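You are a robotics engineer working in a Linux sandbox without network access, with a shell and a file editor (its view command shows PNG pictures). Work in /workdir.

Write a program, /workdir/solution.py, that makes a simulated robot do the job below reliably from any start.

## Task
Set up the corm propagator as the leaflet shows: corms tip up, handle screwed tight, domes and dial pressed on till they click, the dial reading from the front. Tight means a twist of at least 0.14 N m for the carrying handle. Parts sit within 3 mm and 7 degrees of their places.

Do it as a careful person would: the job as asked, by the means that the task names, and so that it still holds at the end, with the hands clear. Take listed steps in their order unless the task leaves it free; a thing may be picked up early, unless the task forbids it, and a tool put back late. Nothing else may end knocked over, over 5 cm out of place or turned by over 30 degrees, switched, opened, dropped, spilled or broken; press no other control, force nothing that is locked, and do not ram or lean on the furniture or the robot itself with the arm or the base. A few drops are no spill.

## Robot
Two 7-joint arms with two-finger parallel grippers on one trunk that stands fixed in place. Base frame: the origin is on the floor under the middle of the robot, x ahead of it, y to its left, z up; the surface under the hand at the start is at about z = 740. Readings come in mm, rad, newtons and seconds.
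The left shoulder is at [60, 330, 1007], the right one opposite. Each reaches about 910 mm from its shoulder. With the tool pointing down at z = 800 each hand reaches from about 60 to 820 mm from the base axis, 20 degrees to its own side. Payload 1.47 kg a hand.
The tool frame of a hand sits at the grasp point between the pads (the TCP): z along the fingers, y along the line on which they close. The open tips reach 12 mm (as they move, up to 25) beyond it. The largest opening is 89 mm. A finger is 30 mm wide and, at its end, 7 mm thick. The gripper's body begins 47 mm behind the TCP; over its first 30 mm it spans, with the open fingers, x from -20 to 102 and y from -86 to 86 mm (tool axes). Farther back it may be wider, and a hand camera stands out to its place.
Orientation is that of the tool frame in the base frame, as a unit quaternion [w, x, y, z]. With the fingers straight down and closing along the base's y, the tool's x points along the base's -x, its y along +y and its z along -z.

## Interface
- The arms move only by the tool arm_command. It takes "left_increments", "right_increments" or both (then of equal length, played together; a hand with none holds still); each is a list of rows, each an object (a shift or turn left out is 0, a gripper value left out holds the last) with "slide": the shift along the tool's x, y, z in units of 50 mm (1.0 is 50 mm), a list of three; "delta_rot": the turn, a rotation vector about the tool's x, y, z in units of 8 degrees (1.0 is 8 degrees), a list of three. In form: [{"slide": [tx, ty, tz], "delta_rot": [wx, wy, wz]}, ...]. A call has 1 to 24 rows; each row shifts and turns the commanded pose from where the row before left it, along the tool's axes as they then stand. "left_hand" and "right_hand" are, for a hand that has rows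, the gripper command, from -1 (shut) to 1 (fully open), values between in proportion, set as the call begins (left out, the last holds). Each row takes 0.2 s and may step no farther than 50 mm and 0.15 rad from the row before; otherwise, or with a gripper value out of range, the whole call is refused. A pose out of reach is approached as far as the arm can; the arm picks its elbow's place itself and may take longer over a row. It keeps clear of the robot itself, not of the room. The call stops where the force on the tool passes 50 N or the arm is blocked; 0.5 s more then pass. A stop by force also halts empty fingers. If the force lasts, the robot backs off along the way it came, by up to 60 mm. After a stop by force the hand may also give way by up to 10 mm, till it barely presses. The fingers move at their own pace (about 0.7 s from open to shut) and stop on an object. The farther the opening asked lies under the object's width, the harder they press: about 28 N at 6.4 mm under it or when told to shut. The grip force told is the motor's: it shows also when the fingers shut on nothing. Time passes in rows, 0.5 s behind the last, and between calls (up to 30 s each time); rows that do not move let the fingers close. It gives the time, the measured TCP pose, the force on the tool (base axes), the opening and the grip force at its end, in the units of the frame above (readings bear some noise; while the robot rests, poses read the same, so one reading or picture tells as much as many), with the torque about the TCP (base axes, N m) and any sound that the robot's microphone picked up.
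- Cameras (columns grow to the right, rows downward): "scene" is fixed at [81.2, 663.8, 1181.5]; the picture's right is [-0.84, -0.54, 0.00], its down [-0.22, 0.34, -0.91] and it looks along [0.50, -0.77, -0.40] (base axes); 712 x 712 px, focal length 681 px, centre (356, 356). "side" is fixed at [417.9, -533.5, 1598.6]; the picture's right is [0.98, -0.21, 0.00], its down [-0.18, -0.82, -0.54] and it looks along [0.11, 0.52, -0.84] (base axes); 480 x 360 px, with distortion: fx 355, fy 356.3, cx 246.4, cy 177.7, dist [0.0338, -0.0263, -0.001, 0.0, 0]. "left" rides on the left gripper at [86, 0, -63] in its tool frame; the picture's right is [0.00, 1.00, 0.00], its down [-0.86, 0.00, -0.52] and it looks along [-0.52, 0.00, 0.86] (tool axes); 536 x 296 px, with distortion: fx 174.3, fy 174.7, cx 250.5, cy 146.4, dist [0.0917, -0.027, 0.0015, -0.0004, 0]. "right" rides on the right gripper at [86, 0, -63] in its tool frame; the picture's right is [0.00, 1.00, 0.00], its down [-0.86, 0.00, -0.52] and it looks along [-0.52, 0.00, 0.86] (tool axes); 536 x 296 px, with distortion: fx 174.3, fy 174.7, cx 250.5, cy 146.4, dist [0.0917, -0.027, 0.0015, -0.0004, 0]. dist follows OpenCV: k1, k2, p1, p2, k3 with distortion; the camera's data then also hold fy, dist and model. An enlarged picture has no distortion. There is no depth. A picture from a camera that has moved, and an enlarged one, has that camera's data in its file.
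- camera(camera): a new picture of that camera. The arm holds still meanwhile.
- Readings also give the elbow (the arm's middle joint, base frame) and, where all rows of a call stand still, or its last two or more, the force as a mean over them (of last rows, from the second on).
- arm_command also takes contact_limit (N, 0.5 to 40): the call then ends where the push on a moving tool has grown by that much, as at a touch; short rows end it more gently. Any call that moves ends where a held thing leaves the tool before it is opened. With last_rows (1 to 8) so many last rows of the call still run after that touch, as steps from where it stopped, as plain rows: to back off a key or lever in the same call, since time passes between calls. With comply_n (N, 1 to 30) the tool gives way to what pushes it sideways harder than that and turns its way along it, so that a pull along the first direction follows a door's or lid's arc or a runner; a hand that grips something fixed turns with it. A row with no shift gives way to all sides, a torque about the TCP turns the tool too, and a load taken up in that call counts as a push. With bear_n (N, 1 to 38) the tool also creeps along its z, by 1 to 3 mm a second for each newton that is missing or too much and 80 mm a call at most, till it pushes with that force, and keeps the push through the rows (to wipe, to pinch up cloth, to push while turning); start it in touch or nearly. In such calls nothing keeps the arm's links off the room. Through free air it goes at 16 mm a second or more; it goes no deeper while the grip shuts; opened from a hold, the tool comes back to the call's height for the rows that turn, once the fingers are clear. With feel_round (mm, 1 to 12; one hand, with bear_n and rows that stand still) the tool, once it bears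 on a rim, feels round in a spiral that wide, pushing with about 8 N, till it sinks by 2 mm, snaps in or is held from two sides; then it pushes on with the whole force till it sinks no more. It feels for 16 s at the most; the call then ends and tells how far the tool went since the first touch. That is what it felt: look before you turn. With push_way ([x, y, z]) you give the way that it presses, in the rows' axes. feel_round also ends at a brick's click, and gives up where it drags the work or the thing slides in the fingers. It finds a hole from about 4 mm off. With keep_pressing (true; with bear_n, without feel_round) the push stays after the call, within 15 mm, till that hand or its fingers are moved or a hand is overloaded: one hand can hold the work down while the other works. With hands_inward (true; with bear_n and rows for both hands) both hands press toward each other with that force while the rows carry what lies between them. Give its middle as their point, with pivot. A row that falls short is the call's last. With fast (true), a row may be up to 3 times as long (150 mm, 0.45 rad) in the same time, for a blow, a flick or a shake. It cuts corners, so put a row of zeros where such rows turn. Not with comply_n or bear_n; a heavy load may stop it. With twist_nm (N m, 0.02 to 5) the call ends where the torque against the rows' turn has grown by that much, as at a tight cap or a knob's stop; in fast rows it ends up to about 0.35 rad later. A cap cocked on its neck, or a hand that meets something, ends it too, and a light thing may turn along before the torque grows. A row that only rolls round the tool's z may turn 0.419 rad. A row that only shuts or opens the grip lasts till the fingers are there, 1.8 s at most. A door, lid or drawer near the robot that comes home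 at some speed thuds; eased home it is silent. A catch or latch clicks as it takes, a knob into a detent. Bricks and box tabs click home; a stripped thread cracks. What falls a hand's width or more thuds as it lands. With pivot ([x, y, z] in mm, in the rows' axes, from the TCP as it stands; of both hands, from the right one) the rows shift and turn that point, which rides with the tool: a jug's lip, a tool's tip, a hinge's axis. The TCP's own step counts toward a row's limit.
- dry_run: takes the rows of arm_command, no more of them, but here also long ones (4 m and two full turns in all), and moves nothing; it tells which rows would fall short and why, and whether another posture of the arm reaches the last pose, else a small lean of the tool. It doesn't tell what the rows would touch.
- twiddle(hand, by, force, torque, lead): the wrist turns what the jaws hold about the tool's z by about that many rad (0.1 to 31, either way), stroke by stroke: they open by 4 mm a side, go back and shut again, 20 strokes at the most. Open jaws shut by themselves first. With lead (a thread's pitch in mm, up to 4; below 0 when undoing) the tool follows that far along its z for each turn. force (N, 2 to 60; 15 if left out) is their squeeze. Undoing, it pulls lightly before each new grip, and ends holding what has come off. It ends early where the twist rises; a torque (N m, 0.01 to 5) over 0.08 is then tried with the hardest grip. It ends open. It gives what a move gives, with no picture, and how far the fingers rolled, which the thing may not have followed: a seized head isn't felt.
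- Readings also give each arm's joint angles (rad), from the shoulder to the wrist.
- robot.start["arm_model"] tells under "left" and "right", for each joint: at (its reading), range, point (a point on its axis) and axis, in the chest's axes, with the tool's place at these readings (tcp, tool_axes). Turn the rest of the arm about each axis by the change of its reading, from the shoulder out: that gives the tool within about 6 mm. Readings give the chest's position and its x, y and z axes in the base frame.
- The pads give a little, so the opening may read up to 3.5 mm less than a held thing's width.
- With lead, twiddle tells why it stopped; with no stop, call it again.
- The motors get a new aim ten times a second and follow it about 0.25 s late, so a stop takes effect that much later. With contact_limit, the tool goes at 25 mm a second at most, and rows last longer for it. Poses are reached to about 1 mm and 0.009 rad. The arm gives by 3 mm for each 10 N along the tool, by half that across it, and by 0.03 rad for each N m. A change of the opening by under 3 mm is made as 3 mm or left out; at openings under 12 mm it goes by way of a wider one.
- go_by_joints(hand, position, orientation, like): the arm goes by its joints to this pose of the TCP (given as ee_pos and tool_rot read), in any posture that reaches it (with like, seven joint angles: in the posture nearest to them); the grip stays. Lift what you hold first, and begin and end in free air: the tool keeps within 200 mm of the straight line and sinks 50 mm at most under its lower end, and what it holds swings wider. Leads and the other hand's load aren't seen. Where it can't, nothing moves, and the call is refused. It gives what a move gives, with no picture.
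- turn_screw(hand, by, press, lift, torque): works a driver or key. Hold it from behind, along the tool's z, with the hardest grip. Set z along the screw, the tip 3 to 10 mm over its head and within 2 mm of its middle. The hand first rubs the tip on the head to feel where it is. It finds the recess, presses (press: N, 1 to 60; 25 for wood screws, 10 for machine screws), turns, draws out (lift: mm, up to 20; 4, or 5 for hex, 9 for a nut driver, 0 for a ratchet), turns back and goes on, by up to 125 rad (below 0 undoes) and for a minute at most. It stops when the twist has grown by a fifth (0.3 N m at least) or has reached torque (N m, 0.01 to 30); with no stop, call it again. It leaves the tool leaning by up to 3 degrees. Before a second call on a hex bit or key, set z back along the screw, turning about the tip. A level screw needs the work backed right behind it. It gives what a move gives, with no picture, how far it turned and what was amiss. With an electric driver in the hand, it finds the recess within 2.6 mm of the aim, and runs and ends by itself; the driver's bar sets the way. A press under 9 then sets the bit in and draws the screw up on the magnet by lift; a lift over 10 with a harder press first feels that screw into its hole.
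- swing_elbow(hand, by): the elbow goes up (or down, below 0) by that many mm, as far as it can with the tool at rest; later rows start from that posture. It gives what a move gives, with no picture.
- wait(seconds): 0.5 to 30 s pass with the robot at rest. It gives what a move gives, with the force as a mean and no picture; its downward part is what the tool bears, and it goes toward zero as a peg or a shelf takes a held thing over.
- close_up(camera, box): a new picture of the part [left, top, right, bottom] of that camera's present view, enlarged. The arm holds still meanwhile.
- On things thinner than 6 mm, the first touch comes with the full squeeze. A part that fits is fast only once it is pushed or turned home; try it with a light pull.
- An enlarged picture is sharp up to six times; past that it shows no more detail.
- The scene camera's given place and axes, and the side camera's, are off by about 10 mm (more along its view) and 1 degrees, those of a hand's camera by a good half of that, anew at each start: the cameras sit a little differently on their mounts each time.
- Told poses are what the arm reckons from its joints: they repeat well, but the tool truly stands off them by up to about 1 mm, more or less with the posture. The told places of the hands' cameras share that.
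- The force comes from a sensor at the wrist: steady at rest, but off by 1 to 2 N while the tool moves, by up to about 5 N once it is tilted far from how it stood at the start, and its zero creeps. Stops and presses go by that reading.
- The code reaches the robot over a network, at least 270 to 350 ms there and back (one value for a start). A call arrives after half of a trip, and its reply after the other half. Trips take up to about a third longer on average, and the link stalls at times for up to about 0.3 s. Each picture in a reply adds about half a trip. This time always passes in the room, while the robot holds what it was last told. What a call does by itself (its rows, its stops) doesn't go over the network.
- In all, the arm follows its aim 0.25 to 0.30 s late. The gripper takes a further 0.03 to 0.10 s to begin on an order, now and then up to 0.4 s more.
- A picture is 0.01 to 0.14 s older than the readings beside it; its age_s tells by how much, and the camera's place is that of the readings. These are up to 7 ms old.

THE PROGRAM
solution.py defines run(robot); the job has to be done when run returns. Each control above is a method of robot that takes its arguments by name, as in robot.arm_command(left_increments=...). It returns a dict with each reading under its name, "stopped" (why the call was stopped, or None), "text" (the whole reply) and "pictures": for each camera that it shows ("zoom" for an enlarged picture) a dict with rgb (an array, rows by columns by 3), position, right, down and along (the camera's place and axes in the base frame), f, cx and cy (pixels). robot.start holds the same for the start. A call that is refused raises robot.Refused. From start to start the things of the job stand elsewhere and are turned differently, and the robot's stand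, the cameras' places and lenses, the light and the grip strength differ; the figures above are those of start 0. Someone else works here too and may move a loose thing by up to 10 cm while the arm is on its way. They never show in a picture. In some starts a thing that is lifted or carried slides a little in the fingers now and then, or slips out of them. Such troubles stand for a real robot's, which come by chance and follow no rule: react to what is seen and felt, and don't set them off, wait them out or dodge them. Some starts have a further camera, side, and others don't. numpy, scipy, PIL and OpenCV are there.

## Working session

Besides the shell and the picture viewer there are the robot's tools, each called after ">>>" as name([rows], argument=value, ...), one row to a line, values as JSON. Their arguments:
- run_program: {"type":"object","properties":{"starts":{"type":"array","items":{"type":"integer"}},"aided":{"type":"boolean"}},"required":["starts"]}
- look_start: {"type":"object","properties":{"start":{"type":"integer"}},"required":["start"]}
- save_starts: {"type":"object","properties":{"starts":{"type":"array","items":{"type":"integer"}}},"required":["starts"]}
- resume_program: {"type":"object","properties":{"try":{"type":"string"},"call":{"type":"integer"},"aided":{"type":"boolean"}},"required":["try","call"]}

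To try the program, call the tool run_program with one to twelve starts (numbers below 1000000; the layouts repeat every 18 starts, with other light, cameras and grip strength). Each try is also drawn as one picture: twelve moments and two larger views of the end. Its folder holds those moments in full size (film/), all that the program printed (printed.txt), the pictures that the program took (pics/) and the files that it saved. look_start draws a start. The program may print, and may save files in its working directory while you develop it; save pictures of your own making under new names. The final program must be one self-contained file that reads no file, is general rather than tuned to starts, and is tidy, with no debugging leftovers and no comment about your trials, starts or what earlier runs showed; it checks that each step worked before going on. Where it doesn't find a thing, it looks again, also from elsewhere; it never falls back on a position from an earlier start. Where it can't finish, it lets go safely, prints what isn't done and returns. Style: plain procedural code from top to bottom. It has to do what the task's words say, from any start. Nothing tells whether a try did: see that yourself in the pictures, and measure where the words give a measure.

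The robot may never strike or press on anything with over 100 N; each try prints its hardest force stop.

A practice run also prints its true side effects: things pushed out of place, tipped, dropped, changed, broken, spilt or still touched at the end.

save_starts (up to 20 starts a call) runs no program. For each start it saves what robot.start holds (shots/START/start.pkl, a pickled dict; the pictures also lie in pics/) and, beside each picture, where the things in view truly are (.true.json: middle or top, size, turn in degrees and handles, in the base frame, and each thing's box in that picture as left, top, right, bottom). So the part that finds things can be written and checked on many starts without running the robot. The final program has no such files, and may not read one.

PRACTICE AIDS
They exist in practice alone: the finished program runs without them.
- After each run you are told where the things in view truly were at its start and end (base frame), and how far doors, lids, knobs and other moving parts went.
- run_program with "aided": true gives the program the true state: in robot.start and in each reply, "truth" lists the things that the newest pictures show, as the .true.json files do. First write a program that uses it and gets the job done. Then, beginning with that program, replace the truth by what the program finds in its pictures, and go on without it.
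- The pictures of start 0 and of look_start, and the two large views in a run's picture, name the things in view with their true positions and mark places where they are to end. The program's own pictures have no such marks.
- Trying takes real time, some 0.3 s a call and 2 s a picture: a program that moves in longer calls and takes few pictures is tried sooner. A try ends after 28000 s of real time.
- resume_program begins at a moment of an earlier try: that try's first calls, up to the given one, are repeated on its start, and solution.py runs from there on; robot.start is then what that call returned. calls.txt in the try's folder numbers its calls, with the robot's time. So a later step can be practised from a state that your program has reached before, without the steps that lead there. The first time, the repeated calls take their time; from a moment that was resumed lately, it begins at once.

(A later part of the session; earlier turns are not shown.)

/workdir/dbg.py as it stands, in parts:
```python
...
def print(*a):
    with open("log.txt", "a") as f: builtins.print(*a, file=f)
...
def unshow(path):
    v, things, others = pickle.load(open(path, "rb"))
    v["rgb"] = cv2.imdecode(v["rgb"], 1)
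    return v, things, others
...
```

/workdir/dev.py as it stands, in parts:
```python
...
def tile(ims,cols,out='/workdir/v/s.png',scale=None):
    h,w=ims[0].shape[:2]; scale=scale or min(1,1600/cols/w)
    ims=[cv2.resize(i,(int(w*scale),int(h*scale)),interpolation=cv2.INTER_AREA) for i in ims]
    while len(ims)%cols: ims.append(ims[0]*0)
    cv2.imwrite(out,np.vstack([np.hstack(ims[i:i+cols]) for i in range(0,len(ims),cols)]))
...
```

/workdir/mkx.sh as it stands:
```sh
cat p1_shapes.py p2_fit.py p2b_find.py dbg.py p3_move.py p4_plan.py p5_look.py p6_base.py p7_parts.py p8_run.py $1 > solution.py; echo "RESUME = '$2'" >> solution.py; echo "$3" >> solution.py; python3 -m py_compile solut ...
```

```bash
cd /workdir && grep -E "DROPPED|plan" runs/031_start26/log.txt | cut -c1-400; cat > t6.py <<'E'
from dev import *
fs=sorted(glob.glob('/workdir/runs/031_start26/d*_lost.pkl'))
print(len(fs))
ims=[]
for f in fs:
    v=unshow(f)[0]; im=np.ascontiguousarray(v["rgb"][::-1,::-1,::-1]); cv2.putText(im,f[-13:-9]+' '+v["name"],(5,25),0,.9,(0,255,255),2); ims.append(im)
print(ims[0].shape)
tile(ims[:18],3,'v/s.png',.5); tile(ims[18:],3,'v/s2.png',.5)
E
python3 t6.py
```

```text
plan corm 26.3 (array([485., 343., 744.]), ('left', 0, np.float64(390.0), np.float64(107.92918758515589)))
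DROPPED pale corm [605.  38. 829.] [([485.0, 448.0, 761.0], -90.0, 0), ([485.0, 396.0, 761.0], -90.0, 0), ([485.0, 292.0, 761.0], -90.0, 0), ([727.0, 67.0, 748.0], -162.0, 88)]
plan corm 25.3 (array([485., 292., 744.]), ('left', 0, np.float64(400.0), np.float64(197.9291875851559)))
DROPPED dark corm [597. 112. 802.] [([485.0, 448.0, 761.0], -90.0, 0), ([485.0, 396.0, 761.0], -90.0, 0), ([608.0, 126.0, 764.0], 104.0, 90), ([727.0, 67.0, 748.0], -162.0, 88)]
plan corm 27.1 (array([485., 396., 744.]), ('left', 0, np.float64(400.0), np.float64(17.929187585155887)))
DROPPED pale corm [505.  62. 829.] [([485.0, 448.0, 761.0], -90.0, 0), ([475.0, 116.0, 764.0], -28.0, 88), ([608.0, 126.0, 764.0], 104.0, 90), ([727.0, 67.0, 748.0], -162.0, 88)]
plan corm 24.9 (array([485., 448., 744.]), ('left', 0, np.float64(430.0), np.float64(97.92918758515589)))
DROPPED dark corm [515.  92. 802.] [([531.0, 231.0, 751.0], 102.0, 74), ([475.0, 116.0, 764.0], -28.0, 88), ([608.0, 126.0, 764.0], 104.0, 90), ([727.0, 67.0, 748.0], -162.0, 88)]
plan dome 24.9 (array([ 661., -165.,  744.]), ('right', 5, np.float64(350.0), np.float64(7.929187585155887)))
DROPPED dome [606.  53. 882.] [([577.0, -165.0, 770.0], -90.0, 0), ([577.0, -255.0, 770.0], -90.0, 0), ([665.0, -2.0, 763.0], -99.0, 99)]
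plan dome 27.3 (array([ 661., -256.,  744.]), ('right', 0, np.float64(340.0), np.float64(-12.070812414844113)))
DROPPED dome [600. -18. 830.] [([577.0, -165.0, 770.0], -90.0, 0), ([577.0, -255.0, 770.0], -90.0, 0), ([665.0, -2.0, 763.0], -99.0, 99)]
plan dome 27.2 (array([ 577., -165.,  744.]), ('right', 0, np.float64(350.0), np.float64(-12.070812414844113)))
DROPPED dome [493.  56. 829.] [([222.0, 5.0, 69.0], -92.0, 137), ([577.0, -255.0, 770.0], -90.0, 0), ([665.0, -2.0, 763.0], -99.0, 99)]
plan dome 27.4 (array([ 578., -255.,  744.]), ('right', 0, np.float64(340.0), np.float64(7.929187585155887)))
DROPPED dome [521. -33. 830.] [([222.0, 5.0, 69.0], -92.0, 137), ([551.0, -202.0, 767.0], 29.0, 99), ([665.0, -2.0, 763.0], -99.0, 99)]
plan label 25.5 (array([ 460., -136.,  744.]), ('left', 0, np.float64(89.10743198694144), np.float64(87.92918758515589)))
DROPPED black label [603. 125. 803.] [([713.0, 49.0, 741.0], -129.0, 90), ([503.0, -135.0, 769.0], -90.0, 0), ([460.0, -200.0, 769.0], -90.0, 0), ([503.0, -200.0, 769.0], -90.0, 0)]
plan label 25.7 (array([ 503., -200.,  744.]), ('right', 0, np.float64(270.1834402532063), np.float64(-92.07081241484411)))
DROPPED white label [594. -93. 787.] [([713.0, 49.0, 741.0], -129.0, 90), ([503.0, -135.0, 769.0], -90.0, 0), ([460.0, -200.0, 769.0], -90.0, 0), ([551.0, -135.0, 745.0], -91.0, 90)]
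plan label 25.5 (array([ 457., -200.,  744.]), ('right', 0, np.float64(270.1959172894027), np.float64(-92.07081241484411)))
DROPPED black label [557. 114. 803.] [([713.0, 49.0, 741.0], -129.0, 90), ([503.0, -135.0, 769.0], -90.0, 0), ([702.0, -67.0, 741.0], 69.0, 90), ([551.0, -135.0, 745.0], -91.0, 90)]
plan label 25.6 (array([ 503., -135.,  744.]), ('right', 0, np.float64(269.1153925388195), np.float64(-92.07081241484411)))
DROPPED white label [509. -53. 786.] [([713.0, 49.0, 741.0], -129.0, 90), ([538.0, -97.0, 752.0], -89.0, 90), ([702.0, -67.0, 741.0], 69.0, 90), ([551.0, -135.0, 745.0], -91.0, 90)]
36
(294, 536, 3)
```

```bash
cd /workdir && sed -i 's/,\.5)/,1)/g' t6.py && python3 t6.py
```

```text
36
(294, 536, 3)
```

View /workdir/v/s.png

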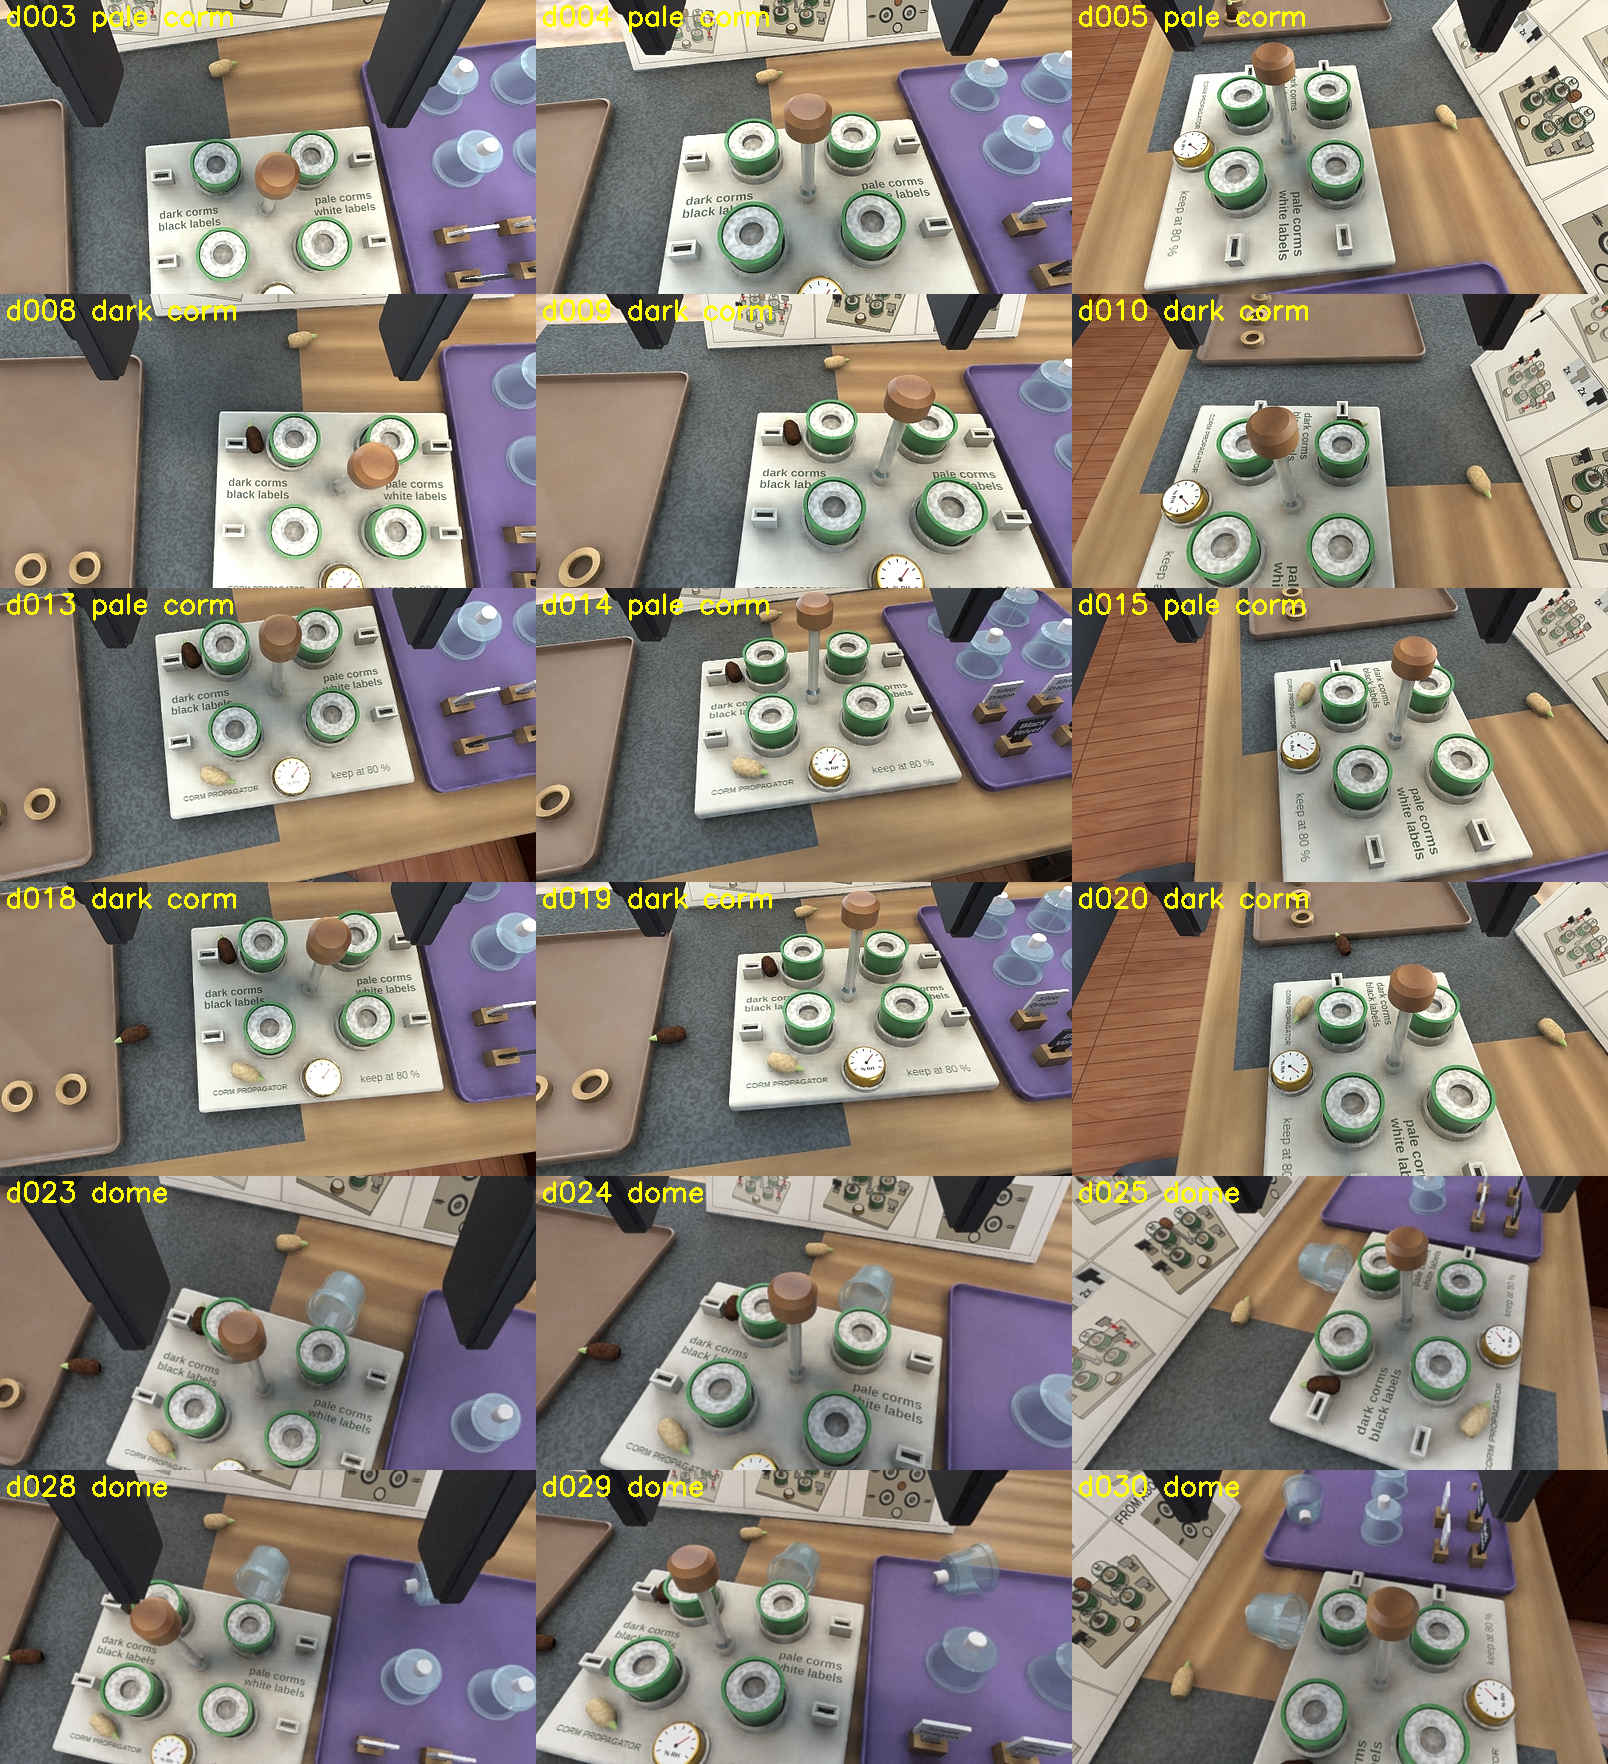

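View /workdir/v/s2.png

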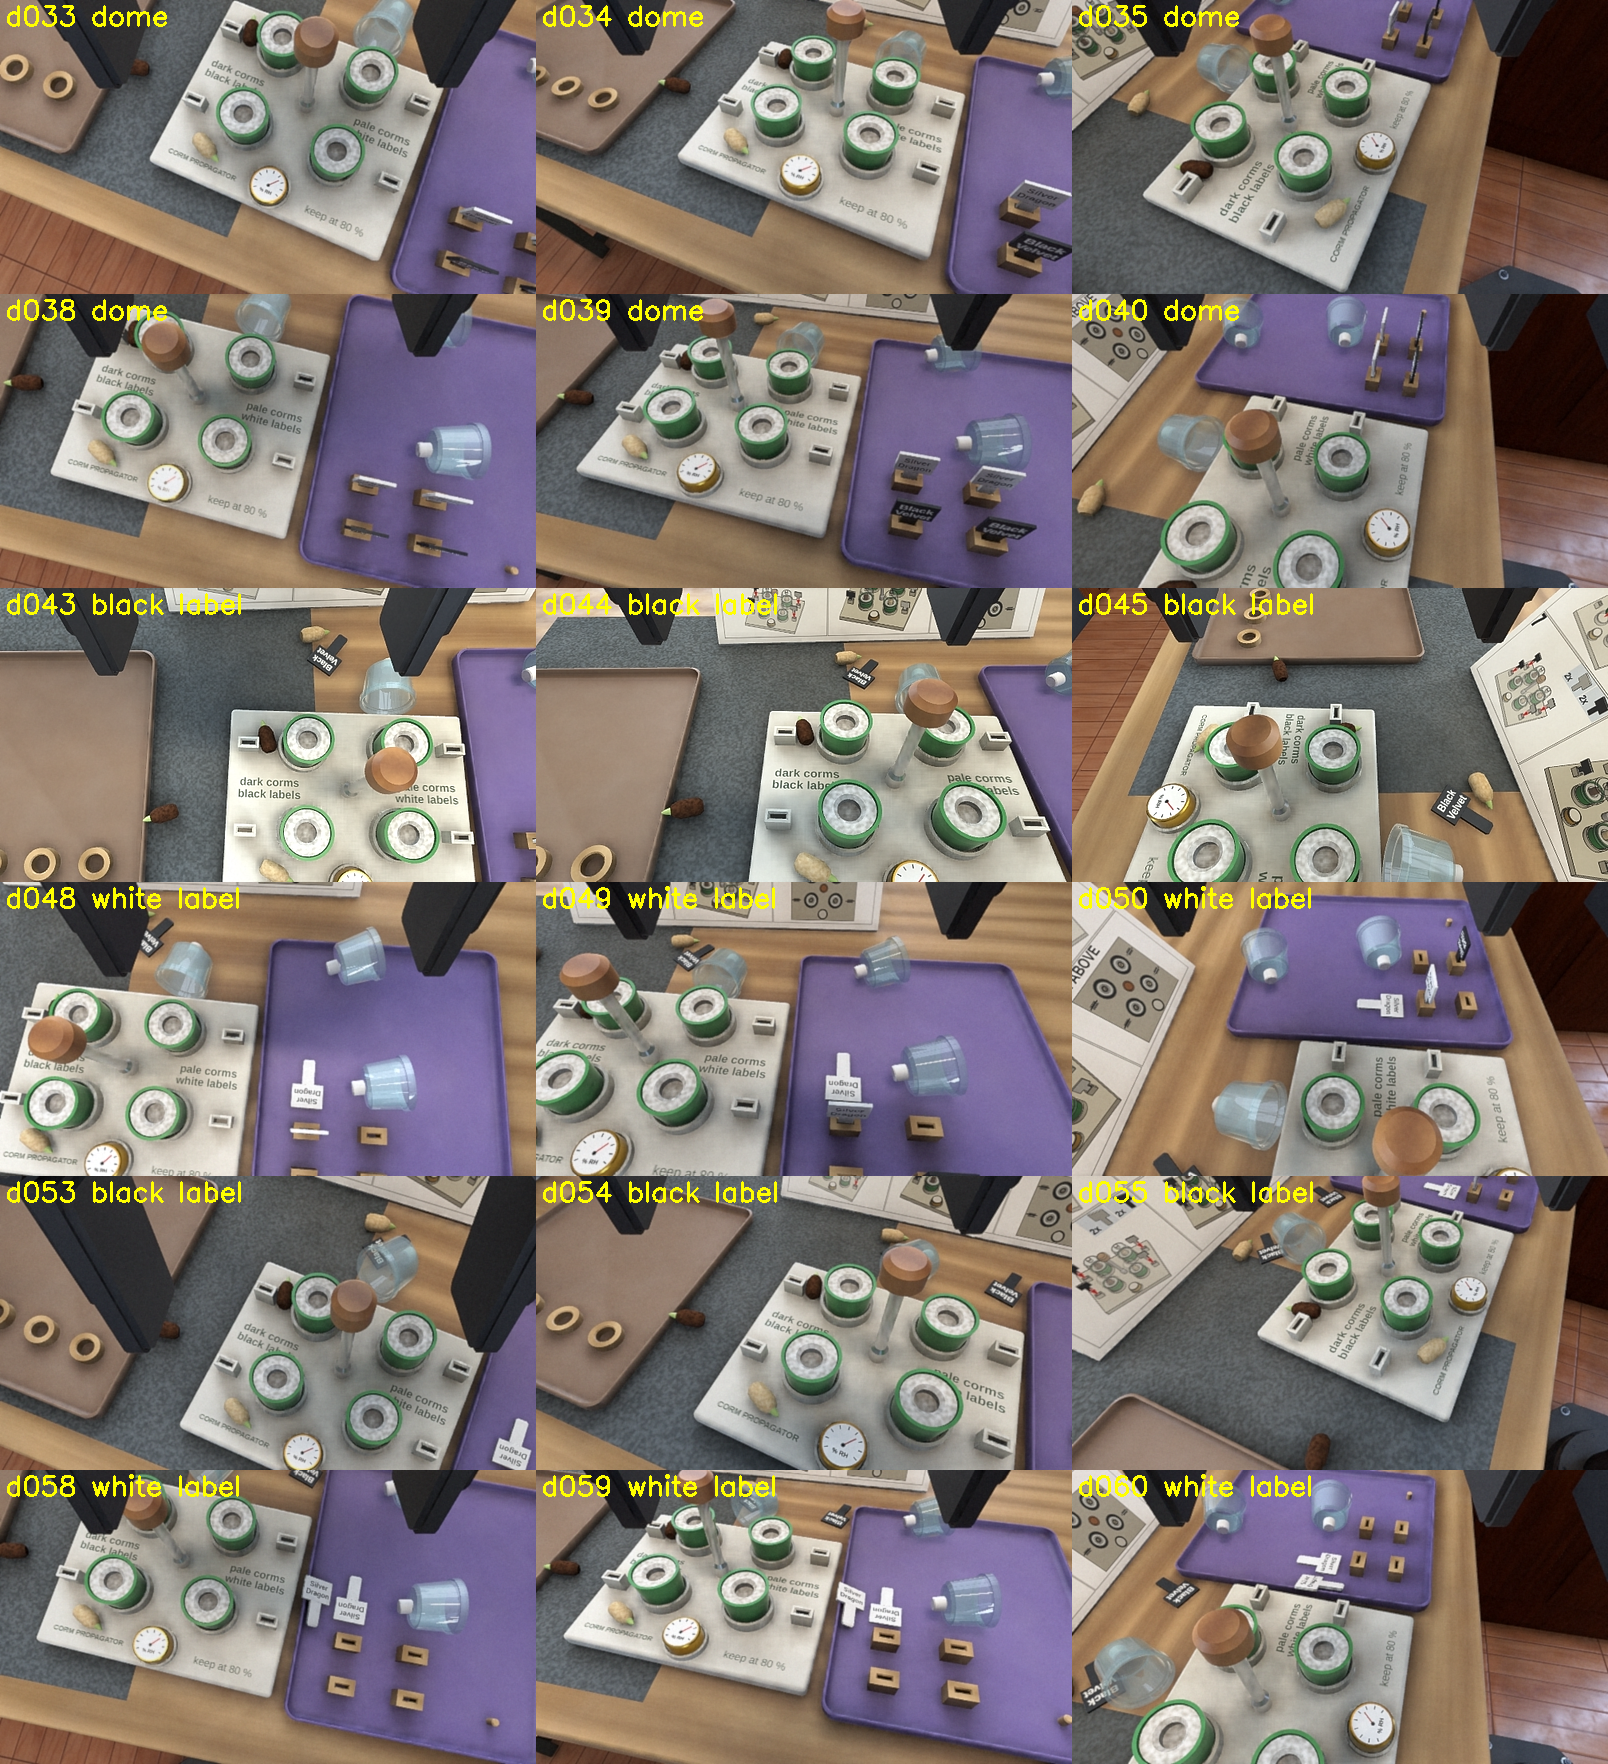

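```bash
cd /workdir && sh mkx.sh x21.py 029_start27/cp_0.pkl "SEED=2; DROPS=[0,1,2,3,4,5,6,7,10,11,14,15]"
```

```text
(no output)
```

>>> resume_program(try="029_start27", call=55, aided=true)

```text
start 27: the program ran to its end; ended at 775 s after 368 calls; force stops 0; side effects: none; picture: runs/032_start27/film.png
truly, at the start (base frame, mm): propagator base middle [607.0, 27.0, 756.0], turned -76.0 degrees; green cup middle [558.0, 356.0, 762.0], turned -89.0 degrees; dark corm middle [466.0, 388.0, 761.0], turned -89.0 degrees; black corm label middle [460.0, -185.0, 769.0], turned -90.0 degrees; green cup middle [579.0, 234.0, 762.0], turned 3.0 degrees; pale corm middle [467.0, 336.0, 761.0], turned -89.0 degrees; white corm label middle [503.0, -185.0, 769.0], turned -90.0 degrees; green cup middle [641.0, 357.0, 762.0], turned -89.0 degrees; dark corm middle [468.0, 232.0, 761.0], turned -89.0 degrees; black corm label middle [460.0, -250.0, 769.0], turned -90.0 degrees; green cup middle [658.0, 237.0, 762.0], turned -40.0 degrees; pale corm middle [467.0, 284.0, 761.0], turned -89.0 degrees; white corm label middle [503.0, -250.0, 769.0], turned -90.0 degrees; clear dome middle [577.0, -215.0, 770.0], turned -90.0 degrees; clear dome middle [577.0, -305.0, 770.0], turned -90.0 degrees; clear dome middle [660.0, -215.0, 770.0], turned -90.0 degrees
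truly, at the end (base frame, mm): propagator base middle [537.0, -1.0, 756.0], turned -91.0 degrees; green cup middle [537.0, 77.0, 780.0], turned -67.0 degrees; dark corm middle [466.0, 388.0, 761.0], turned -89.0 degrees; black corm label middle [544.0, 36.0, 768.0], turned 161.0 degrees; green cup middle [539.0, 143.0, 758.0], turned 28.0 degrees; pale corm middle [467.0, 336.0, 761.0], turned -89.0 degrees; white corm label middle [503.0, -185.0, 769.0], turned -90.0 degrees; green cup middle [595.0, 139.0, 761.0], turned -153.0 degrees; dark corm middle [565.0, 113.0, 764.0], turned 76.0 degrees; black corm label middle [460.0, -250.0, 769.0], turned -90.0 degrees; green cup middle [644.0, 138.0, 761.0], turned -107.0 degrees; pale corm middle [573.0, 7.0, 773.0], turned -113.0 degrees; white corm label middle [546.0, -215.0, 767.0], turned -94.0 degrees; clear dome middle [577.0, -217.0, 770.0], turned -93.0 degrees; clear dome middle [577.0, -305.0, 770.0], turned -90.0 degrees; clear dome middle [619.0, -23.0, 788.0], turned -70.0 degrees
```

```bash
cd /workdir && sh mkx.sh x21.py 029_start38/cp_0.pkl "SEED=3; DROPS=[1,0,2,3,4,5,8,9,12,16,17]"
```

```text
(no output)
```

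>>> resume_program(try="029_start38", call=54, aided=true)

```text
start 38: the program ran to its end; ended at 762 s after 363 calls; force stops 0; side effects: none; picture: runs/033_start38/film.png
truly, at the start (base frame, mm): propagator base middle [602.0, 18.0, 756.0], turned -92.0 degrees; green cup middle [561.0, 369.0, 762.0], turned -93.0 degrees; dark corm middle [471.0, 407.0, 761.0], turned -93.0 degrees; black corm label middle [460.0, -185.0, 769.0], turned -90.0 degrees; green cup middle [574.0, 245.0, 762.0], turned 79.0 degrees; pale corm middle [468.0, 355.0, 761.0], turned -93.0 degrees; white corm label middle [503.0, -185.0, 769.0], turned -90.0 degrees; green cup middle [644.0, 365.0, 762.0], turned -93.0 degrees; dark corm middle [463.0, 251.0, 761.0], turned -93.0 degrees; black corm label middle [460.0, -250.0, 769.0], turned -90.0 degrees; green cup middle [648.0, 224.0, 762.0], turned 101.0 degrees; pale corm middle [466.0, 303.0, 761.0], turned -93.0 degrees; white corm label middle [503.0, -250.0, 769.0], turned -90.0 degrees; clear dome middle [577.0, -215.0, 770.0], turned -90.0 degrees; clear dome middle [577.0, -305.0, 770.0], turned -90.0 degrees; clear dome middle [660.0, -215.0, 770.0], turned -90.0 degrees
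truly, at the end (base frame, mm): propagator base middle [540.0, 1.0, 756.0], turned -89.0 degrees; green cup middle [607.0, 4.0, 777.0], turned -78.0 degrees; dark corm middle [520.0, 151.0, 748.0], turned -169.0 degrees; black corm label middle [460.0, -185.0, 769.0], turned -90.0 degrees; green cup middle [525.0, 0.0, 779.0], turned 68.0 degrees; pale corm middle [514.0, 46.0, 764.0], turned -138.0 degrees; white corm label middle [503.0, -185.0, 769.0], turned -90.0 degrees; green cup middle [701.0, 140.0, 758.0], turned -62.0 degrees; dark corm middle [463.0, 251.0, 761.0], turned -93.0 degrees; black corm label middle [562.0, -132.0, 756.0], turned -66.0 degrees; green cup middle [557.0, 112.0, 774.0], turned 120.0 degrees; pale corm middle [466.0, 303.0, 761.0], turned -93.0 degrees; white corm label middle [506.0, -209.0, 769.0], turned -94.0 degrees; clear dome middle [577.0, -215.0, 770.0], turned -90.0 degrees; clear dome middle [577.0, -305.0, 770.0], turned -90.0 degrees; clear dome middle [562.0, -61.0, 780.0], turned 148.0 degrees
```

```bash
cd /workdir && grep -hE "DROPPED" runs/03[23]_*/log.txt | cut -c1-260; cat > t6.py <<'E'
from dev import *
fs=sorted(glob.glob('/workdir/runs/032_*/d*_lost.pkl'))[1::3]+sorted(glob.glob('/workdir/runs/033_*/d*_lost.pkl'))[1::3]
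ims=[]
for f in fs:
    v=unshow(f)[0]; im=np.ascontiguousarray(v["rgb"][::-1,::-1,::-1]); cv2.putText(im,f[14:17]+f[-13:-9]+' '+v["name"],(5,25),0,.7,(0,255,255),2); ims.append(im)
tile(ims,4,'v/s.png',.9)
E
python3 t6.py
```

```text
DROPPED handle [551.  -1. 781.] []
DROPPED cup [533.  33. 781.] [([537.0, 73.0, 780.0], -65.0, 28), ([579.0, 234.0, 762.0], 3.0, 0), ([641.0, 357.0, 762.0], -89.0, 0), ([658.0, 237.0, 762.0], -40.0, 0)]
DROPPED cup [598.  63. 783.] [([537.0, 73.0, 780.0], -65.0, 28), ([579.0, 234.0, 762.0], 3.0, 0), ([586.0, 142.0, 761.0], -159.0, 84), ([658.0, 237.0, 762.0], -40.0, 0)]
DROPPED cup [575.  78. 782.] [([537.0, 73.0, 780.0], -65.0, 28), ([579.0, 234.0, 762.0], 3.0, 0), ([582.0, 139.0, 761.0], -164.0, 84), ([644.0, 138.0, 761.0], -107.0, 84)]
DROPPED cup [522.  78. 784.] [([537.0, 76.0, 780.0], -67.0, 23), ([539.0, 143.0, 758.0], 28.0, 0), ([594.0, 138.0, 761.0], -157.0, 84), ([644.0, 138.0, 761.0], -107.0, 84)]
DROPPED pale corm [593. -46. 803.] [([466.0, 388.0, 761.0], -89.0, 0), ([467.0, 336.0, 761.0], -89.0, 0), ([468.0, 232.0, 761.0], -89.0, 0), ([573.0, 7.0, 773.0], -113.0, 0)]
DROPPED dark corm [572.  75. 803.] [([466.0, 388.0, 761.0], -89.0, 0), ([467.0, 336.0, 761.0], -89.0, 0), ([565.0, 113.0, 764.0], 76.0, 88), ([573.0, 7.0, 773.0], -113.0, 0)]
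DROPPED dome [598.  25. 830.] [([577.0, -215.0, 770.0], -90.0, 0), ([577.0, -305.0, 770.0], -90.0, 0), ([619.0, -23.0, 788.0], -70.0, 16)]
DROPPED dome [602. -84. 831.] [([576.0, -217.0, 770.0], -93.0, 0), ([577.0, -305.0, 770.0], -90.0, 0), ([619.0, -23.0, 788.0], -70.0, 16)]
DROPPED black label [577.  63. 786.] [([544.0, 36.0, 768.0], 161.0, 72), ([503.0, -185.0, 769.0], -90.0, 0), ([460.0, -250.0, 769.0], -90.0, 0), ([503.0, -250.0, 769.0], -90.0, 0)]
DROPPED white label [ 553. -167.  786.] [([544.0, 36.0, 768.0], 161.0, 72), ([503.0, -185.0, 769.0], -90.0, 0), ([460.0, -250.0, 769.0], -90.0, 0), ([546.0, -215.0, 767.0], -94.0, 26)]
DROPPED dial [466.  -0. 780.] []
DROPPED handle [557. -55. 784.] []
DROPPED cup [597. -44. 784.] [([596.0, 1.0, 777.0], -80.0, 84), ([574.0, 245.0, 762.0], 79.0, 0), ([644.0, 365.0, 762.0], -93.0, 0), ([648.0, 224.0, 762.0], 101.0, 0)]
DROPPED cup [596.  47. 783.] [([596.0, 1.0, 777.0], -80.0, 84), ([574.0, 245.0, 762.0], 79.0, 0), ([701.0, 140.0, 758.0], -62.0, 180), ([648.0, 224.0, 762.0], 101.0, 0)]
DROPPED cup [514. -45. 782.] [([596.0, 1.0, 777.0], -80.0, 84), ([538.0, -10.0, 780.0], 73.0, 71), ([701.0, 140.0, 758.0], -62.0, 180), ([648.0, 224.0, 762.0], 101.0, 0)]
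DROPPED cup [523.  60. 785.] [([596.0, 1.0, 777.0], -80.0, 84), ([538.0, -10.0, 780.0], 73.0, 71), ([701.0, 140.0, 758.0], -62.0, 180), ([557.0, 113.0, 774.0], 120.0, 0)]
DROPPED pale corm [518. -26. 804.] [([471.0, 407.0, 761.0], -93.0, 0), ([514.0, 46.0, 764.0], -138.0, 88), ([463.0, 251.0, 761.0], -93.0, 0), ([466.0, 303.0, 761.0], -93.0, 0)]
DROPPED dark corm [515.  64. 804.] [([520.0, 151.0, 748.0], -169.0, 88), ([514.0, 46.0, 764.0], -138.0, 88), ([463.0, 251.0, 761.0], -93.0, 0), ([466.0, 303.0, 761.0], -93.0, 0)]
DROPPED dome [521.  28. 833.] [([577.0, -215.0, 770.0], -90.0, 0), ([577.0, -305.0, 770.0], -90.0, 0), ([567.0, -44.0, 788.0], -90.0, 84)]
DROPPED black label [548. -58. 788.] [([460.0, -185.0, 769.0], -90.0, 0), ([503.0, -185.0, 769.0], -90.0, 0), ([562.0, -132.0, 756.0], -66.0, 88), ([503.0, -250.0, 769.0], -90.0, 0)]
DROPPED white label [ 511. -156.  806.] [([460.0, -185.0, 769.0], -90.0, 0), ([503.0, -185.0, 769.0], -90.0, 0), ([562.0, -132.0, 756.0], -66.0, 88), ([506.0, -209.0, 769.0], -94.0, 0)]
```

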